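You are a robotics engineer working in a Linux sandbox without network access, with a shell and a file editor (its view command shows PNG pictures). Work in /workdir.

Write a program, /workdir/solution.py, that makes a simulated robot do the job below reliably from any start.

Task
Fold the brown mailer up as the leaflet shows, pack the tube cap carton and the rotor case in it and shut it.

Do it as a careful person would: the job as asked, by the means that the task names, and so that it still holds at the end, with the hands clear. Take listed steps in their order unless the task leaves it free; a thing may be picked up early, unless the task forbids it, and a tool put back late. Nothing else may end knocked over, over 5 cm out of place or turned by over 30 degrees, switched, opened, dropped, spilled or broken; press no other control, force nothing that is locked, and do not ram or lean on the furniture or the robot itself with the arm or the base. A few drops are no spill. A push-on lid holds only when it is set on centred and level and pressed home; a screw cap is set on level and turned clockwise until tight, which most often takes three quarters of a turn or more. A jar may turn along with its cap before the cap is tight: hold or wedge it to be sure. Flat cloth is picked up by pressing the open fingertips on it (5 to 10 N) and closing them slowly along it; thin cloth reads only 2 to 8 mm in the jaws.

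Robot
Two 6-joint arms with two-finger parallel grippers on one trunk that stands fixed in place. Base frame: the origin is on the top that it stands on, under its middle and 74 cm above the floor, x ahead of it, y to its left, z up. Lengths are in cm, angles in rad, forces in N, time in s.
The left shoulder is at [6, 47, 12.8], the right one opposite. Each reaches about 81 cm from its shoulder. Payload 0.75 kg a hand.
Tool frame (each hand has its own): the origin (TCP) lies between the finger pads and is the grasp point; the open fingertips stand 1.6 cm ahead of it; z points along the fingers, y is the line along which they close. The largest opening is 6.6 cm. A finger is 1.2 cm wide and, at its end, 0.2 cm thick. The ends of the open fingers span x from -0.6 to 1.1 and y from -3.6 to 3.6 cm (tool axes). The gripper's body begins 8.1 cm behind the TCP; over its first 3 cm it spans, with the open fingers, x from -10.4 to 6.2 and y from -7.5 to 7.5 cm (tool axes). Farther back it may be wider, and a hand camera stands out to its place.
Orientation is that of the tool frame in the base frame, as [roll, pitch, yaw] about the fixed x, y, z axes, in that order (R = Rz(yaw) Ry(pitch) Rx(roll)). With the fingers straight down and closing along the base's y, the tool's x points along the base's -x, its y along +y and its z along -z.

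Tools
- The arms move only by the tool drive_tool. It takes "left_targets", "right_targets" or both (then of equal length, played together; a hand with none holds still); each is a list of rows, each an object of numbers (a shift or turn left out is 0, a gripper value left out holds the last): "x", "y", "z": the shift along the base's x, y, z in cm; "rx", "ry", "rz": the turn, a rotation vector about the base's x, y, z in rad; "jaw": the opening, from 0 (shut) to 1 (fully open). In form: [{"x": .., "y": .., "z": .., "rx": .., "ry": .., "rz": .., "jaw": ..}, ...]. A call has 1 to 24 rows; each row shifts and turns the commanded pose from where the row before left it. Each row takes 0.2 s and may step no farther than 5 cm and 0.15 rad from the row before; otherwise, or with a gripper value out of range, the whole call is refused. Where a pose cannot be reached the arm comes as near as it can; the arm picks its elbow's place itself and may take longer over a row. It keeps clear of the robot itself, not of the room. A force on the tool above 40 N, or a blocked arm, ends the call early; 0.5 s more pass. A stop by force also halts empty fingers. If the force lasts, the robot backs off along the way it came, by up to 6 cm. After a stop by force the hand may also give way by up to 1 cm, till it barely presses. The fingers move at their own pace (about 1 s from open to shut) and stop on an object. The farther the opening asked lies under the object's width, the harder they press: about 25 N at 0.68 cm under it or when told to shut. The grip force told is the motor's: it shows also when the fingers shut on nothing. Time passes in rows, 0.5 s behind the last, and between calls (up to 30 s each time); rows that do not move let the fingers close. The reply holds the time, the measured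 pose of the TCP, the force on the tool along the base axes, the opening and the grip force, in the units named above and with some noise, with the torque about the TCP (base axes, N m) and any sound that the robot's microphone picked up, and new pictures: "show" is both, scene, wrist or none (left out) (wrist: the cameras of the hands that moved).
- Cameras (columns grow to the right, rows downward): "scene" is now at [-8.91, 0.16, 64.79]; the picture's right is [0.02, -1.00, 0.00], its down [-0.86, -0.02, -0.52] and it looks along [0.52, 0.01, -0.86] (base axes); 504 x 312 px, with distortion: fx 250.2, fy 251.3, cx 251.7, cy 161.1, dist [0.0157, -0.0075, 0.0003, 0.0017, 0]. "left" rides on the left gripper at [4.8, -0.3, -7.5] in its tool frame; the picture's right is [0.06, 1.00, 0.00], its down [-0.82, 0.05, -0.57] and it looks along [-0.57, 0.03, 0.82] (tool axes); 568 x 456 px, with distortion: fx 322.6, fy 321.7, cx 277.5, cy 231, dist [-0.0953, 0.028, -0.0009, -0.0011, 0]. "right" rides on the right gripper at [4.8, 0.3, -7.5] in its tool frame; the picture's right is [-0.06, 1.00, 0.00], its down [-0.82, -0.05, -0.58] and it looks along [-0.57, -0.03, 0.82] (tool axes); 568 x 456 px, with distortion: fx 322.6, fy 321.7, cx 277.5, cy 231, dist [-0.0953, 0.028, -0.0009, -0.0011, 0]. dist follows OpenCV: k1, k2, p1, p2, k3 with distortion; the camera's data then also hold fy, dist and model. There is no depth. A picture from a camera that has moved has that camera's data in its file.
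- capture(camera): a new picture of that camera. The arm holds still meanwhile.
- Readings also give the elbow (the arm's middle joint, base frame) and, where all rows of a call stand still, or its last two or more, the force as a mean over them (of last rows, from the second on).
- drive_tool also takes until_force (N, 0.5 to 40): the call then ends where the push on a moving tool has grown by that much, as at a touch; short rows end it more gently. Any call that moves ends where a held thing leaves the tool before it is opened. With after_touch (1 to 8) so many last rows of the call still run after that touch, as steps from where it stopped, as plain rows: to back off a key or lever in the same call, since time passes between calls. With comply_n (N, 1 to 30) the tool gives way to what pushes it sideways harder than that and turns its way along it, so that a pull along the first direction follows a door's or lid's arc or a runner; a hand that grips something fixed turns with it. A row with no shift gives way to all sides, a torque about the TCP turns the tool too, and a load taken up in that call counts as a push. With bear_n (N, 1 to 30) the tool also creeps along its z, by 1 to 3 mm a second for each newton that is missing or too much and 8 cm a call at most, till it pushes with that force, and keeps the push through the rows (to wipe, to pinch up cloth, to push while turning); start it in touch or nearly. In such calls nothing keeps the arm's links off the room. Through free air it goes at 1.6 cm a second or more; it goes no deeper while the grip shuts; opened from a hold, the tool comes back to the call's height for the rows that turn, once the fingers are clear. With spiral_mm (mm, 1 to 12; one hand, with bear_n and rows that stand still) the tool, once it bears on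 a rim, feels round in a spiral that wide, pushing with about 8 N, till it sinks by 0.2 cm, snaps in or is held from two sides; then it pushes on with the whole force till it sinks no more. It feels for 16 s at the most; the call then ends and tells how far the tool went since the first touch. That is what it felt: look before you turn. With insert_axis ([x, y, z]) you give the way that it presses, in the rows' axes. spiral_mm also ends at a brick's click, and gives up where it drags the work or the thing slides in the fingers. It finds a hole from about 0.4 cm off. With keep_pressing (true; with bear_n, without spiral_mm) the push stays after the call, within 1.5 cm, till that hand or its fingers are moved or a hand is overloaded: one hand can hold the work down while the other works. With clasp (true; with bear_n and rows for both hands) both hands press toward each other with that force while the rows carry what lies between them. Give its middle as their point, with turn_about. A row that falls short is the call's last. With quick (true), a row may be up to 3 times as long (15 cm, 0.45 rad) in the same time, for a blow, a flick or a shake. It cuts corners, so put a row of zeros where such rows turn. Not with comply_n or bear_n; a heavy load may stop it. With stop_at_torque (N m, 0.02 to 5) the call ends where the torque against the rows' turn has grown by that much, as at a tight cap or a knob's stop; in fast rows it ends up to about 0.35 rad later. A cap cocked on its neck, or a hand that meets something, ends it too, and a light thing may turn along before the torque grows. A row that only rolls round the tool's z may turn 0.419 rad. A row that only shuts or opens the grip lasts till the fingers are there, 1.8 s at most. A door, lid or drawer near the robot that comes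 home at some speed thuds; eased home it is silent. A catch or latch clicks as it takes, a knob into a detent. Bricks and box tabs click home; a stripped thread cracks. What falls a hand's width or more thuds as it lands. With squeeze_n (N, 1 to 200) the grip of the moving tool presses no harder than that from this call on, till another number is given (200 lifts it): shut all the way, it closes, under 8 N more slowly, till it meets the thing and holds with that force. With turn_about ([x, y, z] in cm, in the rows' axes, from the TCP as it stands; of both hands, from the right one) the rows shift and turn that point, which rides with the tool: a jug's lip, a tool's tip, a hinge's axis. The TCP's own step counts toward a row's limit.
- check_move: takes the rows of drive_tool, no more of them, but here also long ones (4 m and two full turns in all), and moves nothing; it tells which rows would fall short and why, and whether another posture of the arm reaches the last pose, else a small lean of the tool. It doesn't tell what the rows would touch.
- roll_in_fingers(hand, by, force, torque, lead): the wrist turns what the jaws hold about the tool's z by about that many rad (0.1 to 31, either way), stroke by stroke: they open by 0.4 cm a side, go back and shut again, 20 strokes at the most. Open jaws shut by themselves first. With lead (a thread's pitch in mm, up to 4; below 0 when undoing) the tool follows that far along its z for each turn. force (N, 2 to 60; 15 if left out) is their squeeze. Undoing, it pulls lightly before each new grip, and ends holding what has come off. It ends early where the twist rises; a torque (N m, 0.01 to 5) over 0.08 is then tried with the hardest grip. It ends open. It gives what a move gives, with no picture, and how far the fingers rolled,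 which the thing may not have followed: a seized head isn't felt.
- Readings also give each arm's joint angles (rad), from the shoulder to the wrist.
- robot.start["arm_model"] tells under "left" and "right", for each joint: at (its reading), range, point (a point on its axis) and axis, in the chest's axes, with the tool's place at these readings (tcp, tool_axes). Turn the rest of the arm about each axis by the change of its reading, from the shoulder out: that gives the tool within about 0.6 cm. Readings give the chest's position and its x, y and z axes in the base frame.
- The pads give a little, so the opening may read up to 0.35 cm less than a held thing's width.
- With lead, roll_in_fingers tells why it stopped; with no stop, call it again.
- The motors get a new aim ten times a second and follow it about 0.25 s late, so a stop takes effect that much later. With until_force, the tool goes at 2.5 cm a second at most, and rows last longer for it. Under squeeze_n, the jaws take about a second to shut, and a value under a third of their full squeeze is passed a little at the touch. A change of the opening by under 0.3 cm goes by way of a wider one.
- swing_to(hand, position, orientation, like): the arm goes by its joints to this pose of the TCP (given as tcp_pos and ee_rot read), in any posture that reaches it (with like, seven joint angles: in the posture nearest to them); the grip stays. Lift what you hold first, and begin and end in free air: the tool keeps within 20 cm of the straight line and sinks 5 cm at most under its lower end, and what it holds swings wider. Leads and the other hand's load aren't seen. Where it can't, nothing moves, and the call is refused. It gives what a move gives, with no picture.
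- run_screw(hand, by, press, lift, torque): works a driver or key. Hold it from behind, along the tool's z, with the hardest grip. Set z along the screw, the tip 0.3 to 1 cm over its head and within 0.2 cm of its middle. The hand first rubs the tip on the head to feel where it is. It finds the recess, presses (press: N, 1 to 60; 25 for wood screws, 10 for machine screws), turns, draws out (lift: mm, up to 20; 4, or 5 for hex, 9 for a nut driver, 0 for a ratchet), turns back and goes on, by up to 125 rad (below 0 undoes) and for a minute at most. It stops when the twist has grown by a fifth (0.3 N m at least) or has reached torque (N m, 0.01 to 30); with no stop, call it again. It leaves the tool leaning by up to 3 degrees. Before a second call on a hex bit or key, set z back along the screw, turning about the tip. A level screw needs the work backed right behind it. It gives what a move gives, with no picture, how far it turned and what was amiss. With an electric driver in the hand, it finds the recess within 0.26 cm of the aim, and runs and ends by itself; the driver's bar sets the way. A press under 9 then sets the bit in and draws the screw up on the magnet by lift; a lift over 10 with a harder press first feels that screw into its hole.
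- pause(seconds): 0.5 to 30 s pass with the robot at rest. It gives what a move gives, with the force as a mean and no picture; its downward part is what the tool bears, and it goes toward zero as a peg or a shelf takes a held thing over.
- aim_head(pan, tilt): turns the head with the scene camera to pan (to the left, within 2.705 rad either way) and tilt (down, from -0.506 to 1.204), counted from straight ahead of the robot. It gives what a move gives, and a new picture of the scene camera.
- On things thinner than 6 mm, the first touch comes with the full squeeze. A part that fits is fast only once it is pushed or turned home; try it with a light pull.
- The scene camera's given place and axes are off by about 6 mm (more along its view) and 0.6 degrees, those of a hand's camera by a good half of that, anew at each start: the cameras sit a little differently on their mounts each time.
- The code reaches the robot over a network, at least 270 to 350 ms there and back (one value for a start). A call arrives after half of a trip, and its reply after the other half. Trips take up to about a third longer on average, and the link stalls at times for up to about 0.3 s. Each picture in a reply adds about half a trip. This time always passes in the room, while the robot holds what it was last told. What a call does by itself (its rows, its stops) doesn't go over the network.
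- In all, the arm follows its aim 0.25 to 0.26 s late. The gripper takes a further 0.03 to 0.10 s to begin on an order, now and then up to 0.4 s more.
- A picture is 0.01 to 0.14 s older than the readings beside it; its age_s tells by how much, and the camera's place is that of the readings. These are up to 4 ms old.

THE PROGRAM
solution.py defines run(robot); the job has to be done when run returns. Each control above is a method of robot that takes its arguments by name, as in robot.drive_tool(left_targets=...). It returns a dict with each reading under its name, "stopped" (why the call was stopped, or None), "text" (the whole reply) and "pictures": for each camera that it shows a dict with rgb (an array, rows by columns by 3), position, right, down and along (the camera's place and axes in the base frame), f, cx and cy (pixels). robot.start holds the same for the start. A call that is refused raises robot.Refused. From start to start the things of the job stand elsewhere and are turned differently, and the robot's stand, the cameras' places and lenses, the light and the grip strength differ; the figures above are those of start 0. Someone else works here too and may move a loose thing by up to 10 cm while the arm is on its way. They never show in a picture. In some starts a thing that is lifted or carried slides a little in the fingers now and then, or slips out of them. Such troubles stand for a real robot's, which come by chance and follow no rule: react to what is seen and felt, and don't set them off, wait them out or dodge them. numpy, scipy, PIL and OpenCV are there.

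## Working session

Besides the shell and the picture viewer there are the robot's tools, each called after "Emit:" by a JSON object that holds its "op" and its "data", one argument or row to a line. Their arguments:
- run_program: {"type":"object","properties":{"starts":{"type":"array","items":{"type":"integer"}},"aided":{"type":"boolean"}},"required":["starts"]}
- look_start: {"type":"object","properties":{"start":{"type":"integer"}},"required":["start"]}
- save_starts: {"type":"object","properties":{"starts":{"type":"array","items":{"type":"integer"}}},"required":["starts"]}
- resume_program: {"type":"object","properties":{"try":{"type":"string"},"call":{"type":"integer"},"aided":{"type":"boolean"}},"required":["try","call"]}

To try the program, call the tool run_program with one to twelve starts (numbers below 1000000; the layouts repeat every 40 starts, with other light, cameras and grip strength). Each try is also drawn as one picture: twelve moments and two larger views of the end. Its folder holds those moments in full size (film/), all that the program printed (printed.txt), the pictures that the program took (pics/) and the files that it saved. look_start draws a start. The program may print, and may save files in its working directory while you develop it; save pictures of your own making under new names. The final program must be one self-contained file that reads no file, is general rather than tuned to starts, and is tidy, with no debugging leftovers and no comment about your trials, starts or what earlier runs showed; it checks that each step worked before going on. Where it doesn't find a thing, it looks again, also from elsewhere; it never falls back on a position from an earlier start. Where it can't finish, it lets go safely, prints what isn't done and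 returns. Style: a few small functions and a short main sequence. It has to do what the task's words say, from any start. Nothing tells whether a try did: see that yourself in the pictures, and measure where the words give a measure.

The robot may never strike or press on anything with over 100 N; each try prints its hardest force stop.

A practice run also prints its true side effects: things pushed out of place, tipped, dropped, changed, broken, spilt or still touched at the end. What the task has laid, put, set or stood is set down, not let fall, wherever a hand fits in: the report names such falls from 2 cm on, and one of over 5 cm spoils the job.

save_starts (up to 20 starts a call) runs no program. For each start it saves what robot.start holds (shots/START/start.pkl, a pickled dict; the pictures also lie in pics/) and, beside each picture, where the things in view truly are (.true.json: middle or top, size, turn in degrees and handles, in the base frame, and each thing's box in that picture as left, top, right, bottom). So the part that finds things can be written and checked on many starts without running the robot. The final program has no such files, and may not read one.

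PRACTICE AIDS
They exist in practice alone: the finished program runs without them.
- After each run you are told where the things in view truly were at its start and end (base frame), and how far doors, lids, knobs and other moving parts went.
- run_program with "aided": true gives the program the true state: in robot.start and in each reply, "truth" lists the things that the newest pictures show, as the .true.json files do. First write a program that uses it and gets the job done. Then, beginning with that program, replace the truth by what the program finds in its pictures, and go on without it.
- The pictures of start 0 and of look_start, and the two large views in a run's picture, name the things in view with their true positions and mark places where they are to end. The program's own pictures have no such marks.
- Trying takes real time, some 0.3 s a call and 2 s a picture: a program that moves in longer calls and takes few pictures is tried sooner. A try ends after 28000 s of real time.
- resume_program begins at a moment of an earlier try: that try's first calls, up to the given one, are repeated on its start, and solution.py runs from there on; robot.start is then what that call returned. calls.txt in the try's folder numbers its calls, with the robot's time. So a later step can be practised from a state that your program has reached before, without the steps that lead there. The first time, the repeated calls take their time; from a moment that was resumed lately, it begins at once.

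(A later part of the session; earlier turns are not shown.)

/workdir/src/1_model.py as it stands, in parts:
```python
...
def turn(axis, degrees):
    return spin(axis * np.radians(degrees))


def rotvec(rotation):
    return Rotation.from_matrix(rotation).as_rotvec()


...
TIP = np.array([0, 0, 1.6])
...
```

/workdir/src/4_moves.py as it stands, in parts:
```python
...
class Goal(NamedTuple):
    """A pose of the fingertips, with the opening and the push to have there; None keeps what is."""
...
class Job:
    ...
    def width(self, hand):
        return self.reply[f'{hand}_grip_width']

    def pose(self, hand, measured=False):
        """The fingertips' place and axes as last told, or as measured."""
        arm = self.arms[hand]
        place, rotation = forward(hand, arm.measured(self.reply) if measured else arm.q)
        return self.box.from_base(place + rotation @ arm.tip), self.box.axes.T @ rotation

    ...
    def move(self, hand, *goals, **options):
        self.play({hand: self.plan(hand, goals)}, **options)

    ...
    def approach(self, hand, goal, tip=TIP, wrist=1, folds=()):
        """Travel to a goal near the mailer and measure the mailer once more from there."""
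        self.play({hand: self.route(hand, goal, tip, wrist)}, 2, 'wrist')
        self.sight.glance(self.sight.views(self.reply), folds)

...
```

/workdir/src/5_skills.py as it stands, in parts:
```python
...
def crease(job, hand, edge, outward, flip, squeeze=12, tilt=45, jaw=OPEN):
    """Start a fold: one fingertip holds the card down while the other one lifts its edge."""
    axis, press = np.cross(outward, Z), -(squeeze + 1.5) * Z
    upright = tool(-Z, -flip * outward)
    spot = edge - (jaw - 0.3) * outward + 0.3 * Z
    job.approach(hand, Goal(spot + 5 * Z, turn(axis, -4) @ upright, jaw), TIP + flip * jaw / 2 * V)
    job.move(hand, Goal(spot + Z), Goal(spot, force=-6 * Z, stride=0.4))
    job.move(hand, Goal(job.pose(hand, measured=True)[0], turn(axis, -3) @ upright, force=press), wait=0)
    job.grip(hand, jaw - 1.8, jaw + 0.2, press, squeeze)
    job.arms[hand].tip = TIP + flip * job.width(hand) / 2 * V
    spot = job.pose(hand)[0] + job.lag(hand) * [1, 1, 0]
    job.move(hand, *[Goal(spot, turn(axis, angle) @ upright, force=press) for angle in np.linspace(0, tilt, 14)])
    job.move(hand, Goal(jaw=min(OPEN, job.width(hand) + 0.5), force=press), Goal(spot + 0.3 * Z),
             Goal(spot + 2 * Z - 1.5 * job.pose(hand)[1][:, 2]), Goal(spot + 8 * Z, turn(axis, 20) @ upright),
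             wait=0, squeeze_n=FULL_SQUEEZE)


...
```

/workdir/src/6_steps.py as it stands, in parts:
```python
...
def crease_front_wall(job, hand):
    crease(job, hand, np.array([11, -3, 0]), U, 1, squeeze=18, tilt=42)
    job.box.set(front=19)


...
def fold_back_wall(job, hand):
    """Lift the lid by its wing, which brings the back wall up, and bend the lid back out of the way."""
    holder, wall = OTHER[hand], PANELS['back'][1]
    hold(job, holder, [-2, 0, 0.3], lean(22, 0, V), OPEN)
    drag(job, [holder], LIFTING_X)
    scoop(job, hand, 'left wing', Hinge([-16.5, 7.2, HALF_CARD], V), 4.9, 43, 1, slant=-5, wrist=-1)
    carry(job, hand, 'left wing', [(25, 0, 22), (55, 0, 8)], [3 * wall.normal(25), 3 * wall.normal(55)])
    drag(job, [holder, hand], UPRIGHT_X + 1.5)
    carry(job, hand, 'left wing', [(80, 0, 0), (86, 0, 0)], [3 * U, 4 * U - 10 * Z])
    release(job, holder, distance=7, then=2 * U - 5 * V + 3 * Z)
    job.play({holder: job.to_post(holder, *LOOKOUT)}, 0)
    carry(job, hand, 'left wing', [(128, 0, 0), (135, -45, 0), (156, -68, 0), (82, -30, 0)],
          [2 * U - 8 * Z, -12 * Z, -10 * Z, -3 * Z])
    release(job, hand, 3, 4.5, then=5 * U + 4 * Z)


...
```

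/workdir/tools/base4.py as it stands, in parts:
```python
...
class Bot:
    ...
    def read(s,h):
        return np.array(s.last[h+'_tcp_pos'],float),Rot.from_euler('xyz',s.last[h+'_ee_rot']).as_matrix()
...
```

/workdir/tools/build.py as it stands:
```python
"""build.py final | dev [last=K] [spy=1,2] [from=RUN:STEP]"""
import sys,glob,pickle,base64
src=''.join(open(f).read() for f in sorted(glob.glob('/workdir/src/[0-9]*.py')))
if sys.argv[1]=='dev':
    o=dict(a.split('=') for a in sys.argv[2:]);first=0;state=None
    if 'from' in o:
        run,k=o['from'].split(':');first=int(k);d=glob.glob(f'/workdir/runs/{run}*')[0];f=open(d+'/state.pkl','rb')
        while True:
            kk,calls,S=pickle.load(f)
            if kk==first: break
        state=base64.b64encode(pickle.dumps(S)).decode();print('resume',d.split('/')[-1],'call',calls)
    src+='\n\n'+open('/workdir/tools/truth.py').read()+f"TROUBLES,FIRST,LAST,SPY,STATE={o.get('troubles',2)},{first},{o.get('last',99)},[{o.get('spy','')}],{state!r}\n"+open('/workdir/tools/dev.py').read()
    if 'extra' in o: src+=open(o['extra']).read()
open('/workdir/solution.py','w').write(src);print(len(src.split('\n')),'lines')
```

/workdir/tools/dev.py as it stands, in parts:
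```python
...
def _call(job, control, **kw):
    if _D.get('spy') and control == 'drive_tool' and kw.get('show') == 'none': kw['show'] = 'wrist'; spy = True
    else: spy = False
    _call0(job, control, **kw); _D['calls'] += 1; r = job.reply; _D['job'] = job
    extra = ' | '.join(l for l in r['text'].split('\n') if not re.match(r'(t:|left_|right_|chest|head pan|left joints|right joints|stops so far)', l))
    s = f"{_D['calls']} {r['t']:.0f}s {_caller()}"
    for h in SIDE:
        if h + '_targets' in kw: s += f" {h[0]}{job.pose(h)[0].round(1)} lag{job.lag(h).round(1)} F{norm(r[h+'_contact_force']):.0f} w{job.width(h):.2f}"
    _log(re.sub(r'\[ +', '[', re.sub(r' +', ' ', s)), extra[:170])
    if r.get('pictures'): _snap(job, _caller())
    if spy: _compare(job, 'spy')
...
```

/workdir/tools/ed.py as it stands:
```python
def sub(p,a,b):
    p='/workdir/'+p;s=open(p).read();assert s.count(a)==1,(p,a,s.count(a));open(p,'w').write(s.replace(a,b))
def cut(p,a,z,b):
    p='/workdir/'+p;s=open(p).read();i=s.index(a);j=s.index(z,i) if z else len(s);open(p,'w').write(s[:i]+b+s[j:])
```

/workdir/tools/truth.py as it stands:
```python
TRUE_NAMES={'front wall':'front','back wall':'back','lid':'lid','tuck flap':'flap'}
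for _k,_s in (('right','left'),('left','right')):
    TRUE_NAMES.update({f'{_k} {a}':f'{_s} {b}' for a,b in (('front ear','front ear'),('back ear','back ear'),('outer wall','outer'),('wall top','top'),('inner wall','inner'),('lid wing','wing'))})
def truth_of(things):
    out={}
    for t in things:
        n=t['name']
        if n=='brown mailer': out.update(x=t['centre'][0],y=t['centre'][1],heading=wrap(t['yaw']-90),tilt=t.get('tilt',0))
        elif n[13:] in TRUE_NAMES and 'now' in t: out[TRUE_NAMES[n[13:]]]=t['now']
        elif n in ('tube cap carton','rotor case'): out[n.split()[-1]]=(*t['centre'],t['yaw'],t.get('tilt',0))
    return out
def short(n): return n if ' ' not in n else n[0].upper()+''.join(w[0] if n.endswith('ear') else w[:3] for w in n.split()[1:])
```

```bash
cd /workdir && echo '--37'; grep -A9 '== 4' runs/061_start37/log.txt | cut -c1-160; grep 'item case' runs/061_start37/log.txt; echo '--8';  grep -A70 '== 4' runs/061_start8/log.txt | cut -c1-190 | grep -v -E 'look_from|square_up|hold<|slide<drag l.* r\[' ; grep -h 'grip<crease' runs/061*/log.txt | cut -c1-100
```

```text
--37
== 4 crease_front_wall right from call 40 t=129 clock 01:17:51
41 133s approach<crease r[4.7 -3. 5.3] lag[0.2 0.2 -0.1] F7 w6.59 
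   #21 glance 0.97 at 22.5,-0.6,-2 agree 0.98 clear 10 err 0.32,-0.21,-0.2
42 135s crease<crease_front_wall r[4.7 -3. 0.3] lag[0. -0.1 -0. ] F15 w6.53 
43 137s crease<crease_front_wall r[4.7 -3.1 0.3] lag[-0. -0. -0.2] F16 w6.59 
44 143s grip<crease r[4.7 -3.1 0.3] lag[0.2 -0.2 -0.1] F16 w4.99 
45 147s crease<crease_front_wall r[5.7 -3.2 0.2] lag[-1.4 -0.2 -1.6] F16 w0.00 
46 150s crease<crease_front_wall r[5.7 -3.2 8.2] lag[0. -0. -0.1] F5 w0.61 
47 153s look_from<survey l[5.6 21.8 19. ] lag[-0.1 -0.1 0.1] F1 w6.56 r[7.3 -20.1 19. ] lag[0.1 0.1 0.1] F6 w6.59 
   #22 follow 0.89 at 23.1,-1.0,-3 agree 0.91 clear 222 err 0.40,-0.16,0.0
   item case left 0.44 [ 11.6 -22.8   0.   35.3] err 0.14,-0.04,-1 z0.9 tilt 0
   item case right 0.00 [ 26.  -54.    0.  -24.5] err 14.46,-31.24,-60 z0.9 tilt 0
   item case scene 1.00 [ 11.8 -22.9   0.   36.2] err 0.30,-0.08,0 z0.9 tilt 0
--8
== 4 crease_front_wall right from call 49 t=160 clock 01:18:47
50 164s approach<crease r[4.7 -3. 5.3] lag[0.1 0.1 -0. ] F7 w6.60 
   #24 glance 0.96 at 22.1,-0.7,4 agree 0.98 clear 10 err 0.14,-0.39,-0.5
51 166s crease<crease_front_wall r[4.7 -3. 0.3] lag[0.1 -0.1 0. ] F11 w6.53 
52 168s crease<crease_front_wall r[4.8 -3.1 0.3] lag[0. 0. -0.2] F14 w6.60 
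53 174s grip<crease r[4.8 -3.1 0.3] lag[-0.1 -0.1 -0.2] F15 w5.71 
54 178s crease<crease_front_wall r[5.1 -3.1 0.3] lag[-0.3 -0.1 -0. ] F28 w5.54 
55 181s crease<crease_front_wall r[5.1 -3.1 8.3] lag[0.1 0. -0. ] F7 w6.04 
   #25 follow 0.91 at 22.1,-0.7,2 agree 0.92 clear 213 err 0.25,-0.32,-0.8 front=15
== 5 fold_front_wall right from call 56 t=184 clock 01:19:36
57 188s approach<scoop r[12.2 -4.4 4. ] lag[0.1 0.1 -0.2] F9 w2.15 
   #26 glance 0.93 at 21.8,-0.7,2 agree 0.93 clear 18 err -0.05,-0.26,-0.6
58 190s scoop<fold_front_wall r[9.9 -3. 1.1] lag[0.3 -0.2 -0.2] F10 w2.08 
59 192s scoop<fold_front_wall r[8.2 -3. 3.8] lag[0.3 -0.2 -0.3] F9 w0.49 
60 194s grip<scoop r[8.2 -3. 3.8] lag[0.1 -0.1 -0.2] F5 w0.33 
61 200s carry<fold_front_wall r[5.5 -3. 4.9] lag[-0. -0.1 0.2] F9 w0.26 
62 206s carry<fold_front_wall r[2.6 -3. 4.2] lag[-0.4 -0. 0.2] F14 w0.23 
63 209s carry<fold_front_wall r[6.2 -3. 4.8] lag[0.3 -0.1 0.3] F12 w0.23 
64 212s release<fold_front_wall r[7.4 -4.8 14.7] lag[0.1 -0. -0.1] F3 w3.04 
   #27 follow 0.90 at 22.1,-1.1,2 agree 0.91 clear 214 err 0.25,-0.27,-0.6 front=71
== 6 crease_wing left from call 65 t=214 clock 01:20:58
66 218s approach<hold l[0. 11.5 7.3] lag[-0.1 0.1 0.1] F5 w0.00 
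   #28 glance 0.92 at 22.1,-1.1,3 agree 0.93 clear 20 err 0.25,-0.33,-0.4
68 223s approach<hold r[0. -11.5 7.3] lag[-0.3 0. 0.1] F5 w0.00 
   #29 glance 0.92 at 22.0,-1.0,2 agree 0.94 clear 50 err 0.11,-0.16,-0.5
   #30 follow 0.96 at 30.8,-0.4,1 agree 0.97 clear 90 err 0.20,-0.32,-0.9
75 242s approach<crease l[-16.8 6.8 5.3] lag[-0.1 -0.2 0.1] F5 w5.61 
   #31 glance 0.99 at 30.8,-0.3,1 agree 0.99 clear 10 err 0.15,-0.24,-0.7
76 244s crease<crease_wing l[-16.8 6.8 0.3] lag[0.1 0.2 0.1] F21 w5.64 
77 246s crease<crease_wing l[-16.7 7. 0.4] lag[-0. 0.1 -0. ] F13 w5.64 
78 252s grip<crease l[-16.7 7. 0.4] lag[0. -0. -0.1] F15 w5.12 
79 256s crease<crease_wing l[-16.7 7.2 0.4] lag[-0. -0.3 -0.1] F28 w4.88 
80 259s crease<crease_wing l[-16.7 7.2 8.4] lag[-0. -0.1 -0.1] F7 w5.38 
   #32 follow 0.96 at 30.8,-0.9,1 agree 0.97 clear 85 err 0.24,-0.30,-0.3 Lwin=19
== 7 fold_back_wall left from call 81 t=264 clock 01:22:31
82 269s approach<hold r[-2. -0. 7.3] lag[-0. 0. 0.1] F10 w6.60 
   #33 glance 0.96 at 30.6,-0.9,1 agree 0.97 clear 17 err 0.02,-0.31,0.0
84 273s slide<drag r[-2. -0. 0.3] lag[0.8 0.6 -0.2] F20 w6.60 
85 275s slide<drag r[-2. -0. 0.3] lag[0.8 0.6 -0.2] F12 w6.57 
86 276s slide<drag r[-2. -0. 0.3] lag[-0.1 -0.2 -0.3] F20 w6.53 
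87 280s swing<route 
88 282s approach<scoop l[-16.8 13.4 3.8] lag[-0.1 -0.2 -0. ] F3 w2.11 
   #34 glance 0.98 at 32.5,0.4,0 agree 0.99 clear 2 err 0.14,-0.58,0.0
89 284s scoop<fold_back_wall l[-16.5 10.6 1.1] lag[0.1 0.1 -0. ] F4 w2.11 
90 286s scoop<fold_back_wall l[-16.5 9.8 2.6] lag[-0.1 0.3 -0.3] F5 w0.36 
91 293s grip<scoop l[-16.5 9.8 2.6] lag[-0. 0.2 -0.2] F4 w0.30 
92 298s carry<fold_back_wall l[-11.2 10.7 9.8] lag[-0.1 0. 0.1] F9 w0.20 
95 305s carry<fold_back_wall l[-5.9 10.8 11.5] lag[0.1 -0.1 0.1] F32 w0.23 
96 308s release<fold_back_wall r[2.7 -5. 9.6] lag[-0. 0. -0.] F10 w6.60 
97 312s fold_back_wall r[2.2 -20.8 19. ] lag[-0.1 -0.1 0.1] F4 w6.60 
98 317s carry<fold_back_wall l[-3.3 10.8 10.2] lag[0.4 0.3 -0.6] F7 w0.20 
99 320s carry<fold_back_wall l[-9.3 10.8 10.3] lag[-0.1 0. -0.1] F9 w0.20 
100 323s release<fold_back_wall l[-4.6 15.3 14.6] lag[0. 0. -0.] F5 w3.00 
101 326s swing<route 
   #35 follow 0.88 at 25.5,-0.4,-3 agree 0.97 clear 67 err 0.24,-0.35,-1.1 Lwin=10(-2)
== end 01:24:49
47 146s grip<crease l[2.4 14.5 0.5] lag[-0.1 0.4 -0.1] F8 w5.40 
54 173s grip<crease r[2.3 -14.5 0.4] lag[-0.3 -0.4 -0.1] F8 w5.40 
61 198s grip<crease r[4.5 -3. 0.4] lag[0.1 -0.1 -0.1] F15 w5.62 
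95 296s grip<crease l[-16.8 7.2 0.3] lag[-0.1 0.4 -0. ] F9 w4.70 
29 96s grip<crease l[2.3 14.4 0.4] lag[-0.1 0.4 -0.1] F11 w5.58 
36 128s grip<crease r[2.5 -14.4 0.5] lag[-0.1 -0.5 -0.1] F9 w5.37 
43 158s grip<crease r[4.7 -3.1 0.3] lag[0.2 -0.1 0.1] F17 w4.77 
59 201s grip<crease r[4.5 -3.1 0.3] lag[0.8 -0.3 0.1] F3 w1.83 stopped in row 1 (right hand): the fo
39 122s grip<crease l[2.3 14.5 0.5] lag[-0.2 0.5 -0.1] F10 w5.04 
46 149s grip<crease r[2.3 -14.5 0.5] lag[-0.2 -0.6 -0.1] F11 w4.96 
53 175s grip<crease r[4.6 -2.9 0.5] lag[0.2 -0.2 -0.1] F13 w5.63 
78 253s grip<crease l[-16.9 7. 0.5] lag[0. 0.1 -0.1] F12 w4.70 
37 116s grip<crease l[2.4 14.4 0.5] lag[-0. 0.7 -0.1] F10 w3.56 
30 92s grip<crease l[2.3 14.4 0.3] lag[-0.1 0.1 -0.1] F12 w6.05 
37 118s grip<crease r[2.3 -14.4 0.3] lag[-0.1 -0.2 -0.1] F12 w5.82 
44 143s grip<crease r[4.7 -3.1 0.3] lag[0.2 -0.2 -0.1] F16 w4.99 
51 167s grip<crease r[4.6 -3. 0.3] lag[-0.1 -0.1 -0.2] F14 w5.70 
39 122s grip<crease l[2.5 14.4 0.5] lag[-0.1 0.5 -0.1] F11 w5.38 
46 149s grip<crease r[2.4 -14.3 0.4] lag[-0.1 -0. -0.1] F12 w5.97 
53 174s grip<crease r[4.8 -3.1 0.3] lag[-0.1 -0.1 -0.2] F15 w5.71 
78 252s grip<crease l[-16.7 7. 0.4] lag[0. -0. -0.1] F15 w5.12 
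```

```bash
cd /workdir && grep -h -E 'carry<fold_back|slide<drag r.* l\[|slide<drag l.*10\.[0-9] 1?[0-9]\.' runs/061*/log.txt | cut -c1-140; python3 - <<'E'
exec(open('/workdir/tools/ed.py').read())
sub('src/5_skills.py','''    job.approach(hand, Goal(spot + 5 * Z, turn(axis, -4) @ upright, jaw), TIP + flip * jaw / 2 * V)
    job.move(hand, Goal(spot + Z), Goal(spot, force=-6 * Z, stride=0.4))
    job.move(hand, Goal(job.pose(hand, measured=True)[0], turn(axis, -3) @ upright, force=press), wait=0)
''','''    job.approach(hand, Goal(spot + 5 * Z, turn(axis, -13 / jaw) @ upright, jaw), TIP + flip * jaw / 2 * V)
    job.move(hand, Goal(spot + Z), Goal(spot, force=-6 * Z, stride=0.4), Goal(force=press))
''')
sub('src/6_steps.py',"squeeze=18, tilt=42)","squeeze=18, tilt=48)")
sub('tools/dev.py',"""w{job.width(h):.2f}"
""","""w{job.width(h):.2f}" + (f" rot{np.degrees(rotvec(job.pose(h, True)[1] @ job.pose(h)[1].T)).round(1)}" if 'crease' in s else '')
""")
E
python3 tools/dry.py 37 -q -f | cut -c1-120;python3 tools/dry.py 37 1.2,1.2,6 -q -f | cut -c1-120; python3 tools/build.py dev troubles=3
```

```text
108 335s carry<fold_back_wall l[-11.1 10.9 9.8] lag[0.1 -0. -0. ] F8 w0.18 
109 338s slide<drag l[-11.1 10.9 9.8] lag[0.2 -0. 0. ] F11 w0.18 r[-1.7 0.1 0.3] lag[-0.7 -0.3 -0.2] F11 w6.59 
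110 339s slide<drag l[-11.1 10.9 9.8] lag[0.1 -0. 0. ] F10 w0.18 r[-1.7 0.1 0.3] lag[-0.7 -0.3 -0.2] F8 w6.59 
111 341s slide<drag l[-11.1 10.9 9.8] lag[0.4 0.1 -0. ] F9 w0.18 r[-1.7 0.1 0.3] lag[-0.2 -0. -0.2] F9 w6.55 
112 344s carry<fold_back_wall l[-5.9 11. 11.4] lag[0.4 -0. 0.1] F28 w0.18 
115 356s carry<fold_back_wall l[-3.3 11. 10.2] lag[0.4 0.2 -0.4] F7 w0.18 
116 358s carry<fold_back_wall l[-9.3 11. 10.3] lag[-0.2 -0. -0.2] F7 w0.18 
91 293s carry<fold_back_wall l[-11.3 10.8 9.7] lag[0.3 0.1 -0. ] F8 w0.22 
92 296s slide<drag l[-11.3 10.8 9.7] lag[0.4 -0.1 -0.1] F8 w0.20 r[-1.8 0.1 0.3] lag[-0.4 -0.4 -0.1] F12 w6.61 
93 297s slide<drag l[-11.3 10.8 9.7] lag[0.5 0.1 0. ] F8 w0.20 r[-1.8 0.1 0.3] lag[-0.1 -0.1 -0.1] F12 w6.55 
94 300s carry<fold_back_wall l[-6. 10.9 11.5] lag[0.5 0.1 -0.1] F28 w0.22 
97 313s carry<fold_back_wall l[-3.4 10.9 10.2] lag[0.5 0.2 -0.5] F6 w0.20 
98 315s carry<fold_back_wall l[-9.4 10.9 10.2] lag[-0. 0.1 -0.3] F7 w0.20 
92 298s carry<fold_back_wall l[-11.2 10.7 9.8] lag[-0.1 0. 0.1] F9 w0.20 
93 301s slide<drag l[-11.2 10.7 9.8] lag[0.1 -0. 0.1] F10 w0.20 r[-1.9 0.2 0.3] lag[-0.5 -0.4 -0.2] F12 w6.60 
94 302s slide<drag l[-11.2 10.7 9.8] lag[0.2 0.1 0. ] F7 w0.20 r[-1.9 0.2 0.3] lag[-0.1 -0.2 -0.2] F11 w6.57 
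95 305s carry<fold_back_wall l[-5.9 10.8 11.5] lag[0.1 -0.1 0.1] F32 w0.23 
98 317s carry<fold_back_wall l[-3.3 10.8 10.2] lag[0.4 0.3 -0.6] F7 w0.20 
99 320s carry<fold_back_wall l[-9.3 10.8 10.3] lag[-0.1 0. -0.1] F9 w0.20 
layout 37
The mailer is folded, packed and shut.
layout 37
290  carry:115<fold_ears:94 r {lim: 0.6}
The mailer is folded, packed and shut.
1434 lines
```

```bash
cd /workdir && python3 - <<'E'
exec(open('/workdir/tools/ed.py').read())
sub('src/6_steps.py',"[3 * U, 4 * U - 10 * Z]","[3 * U, 3 * U - 7 * Z]")
E
python3 tools/build.py dev troubles=3
```

```text
1434 lines
```

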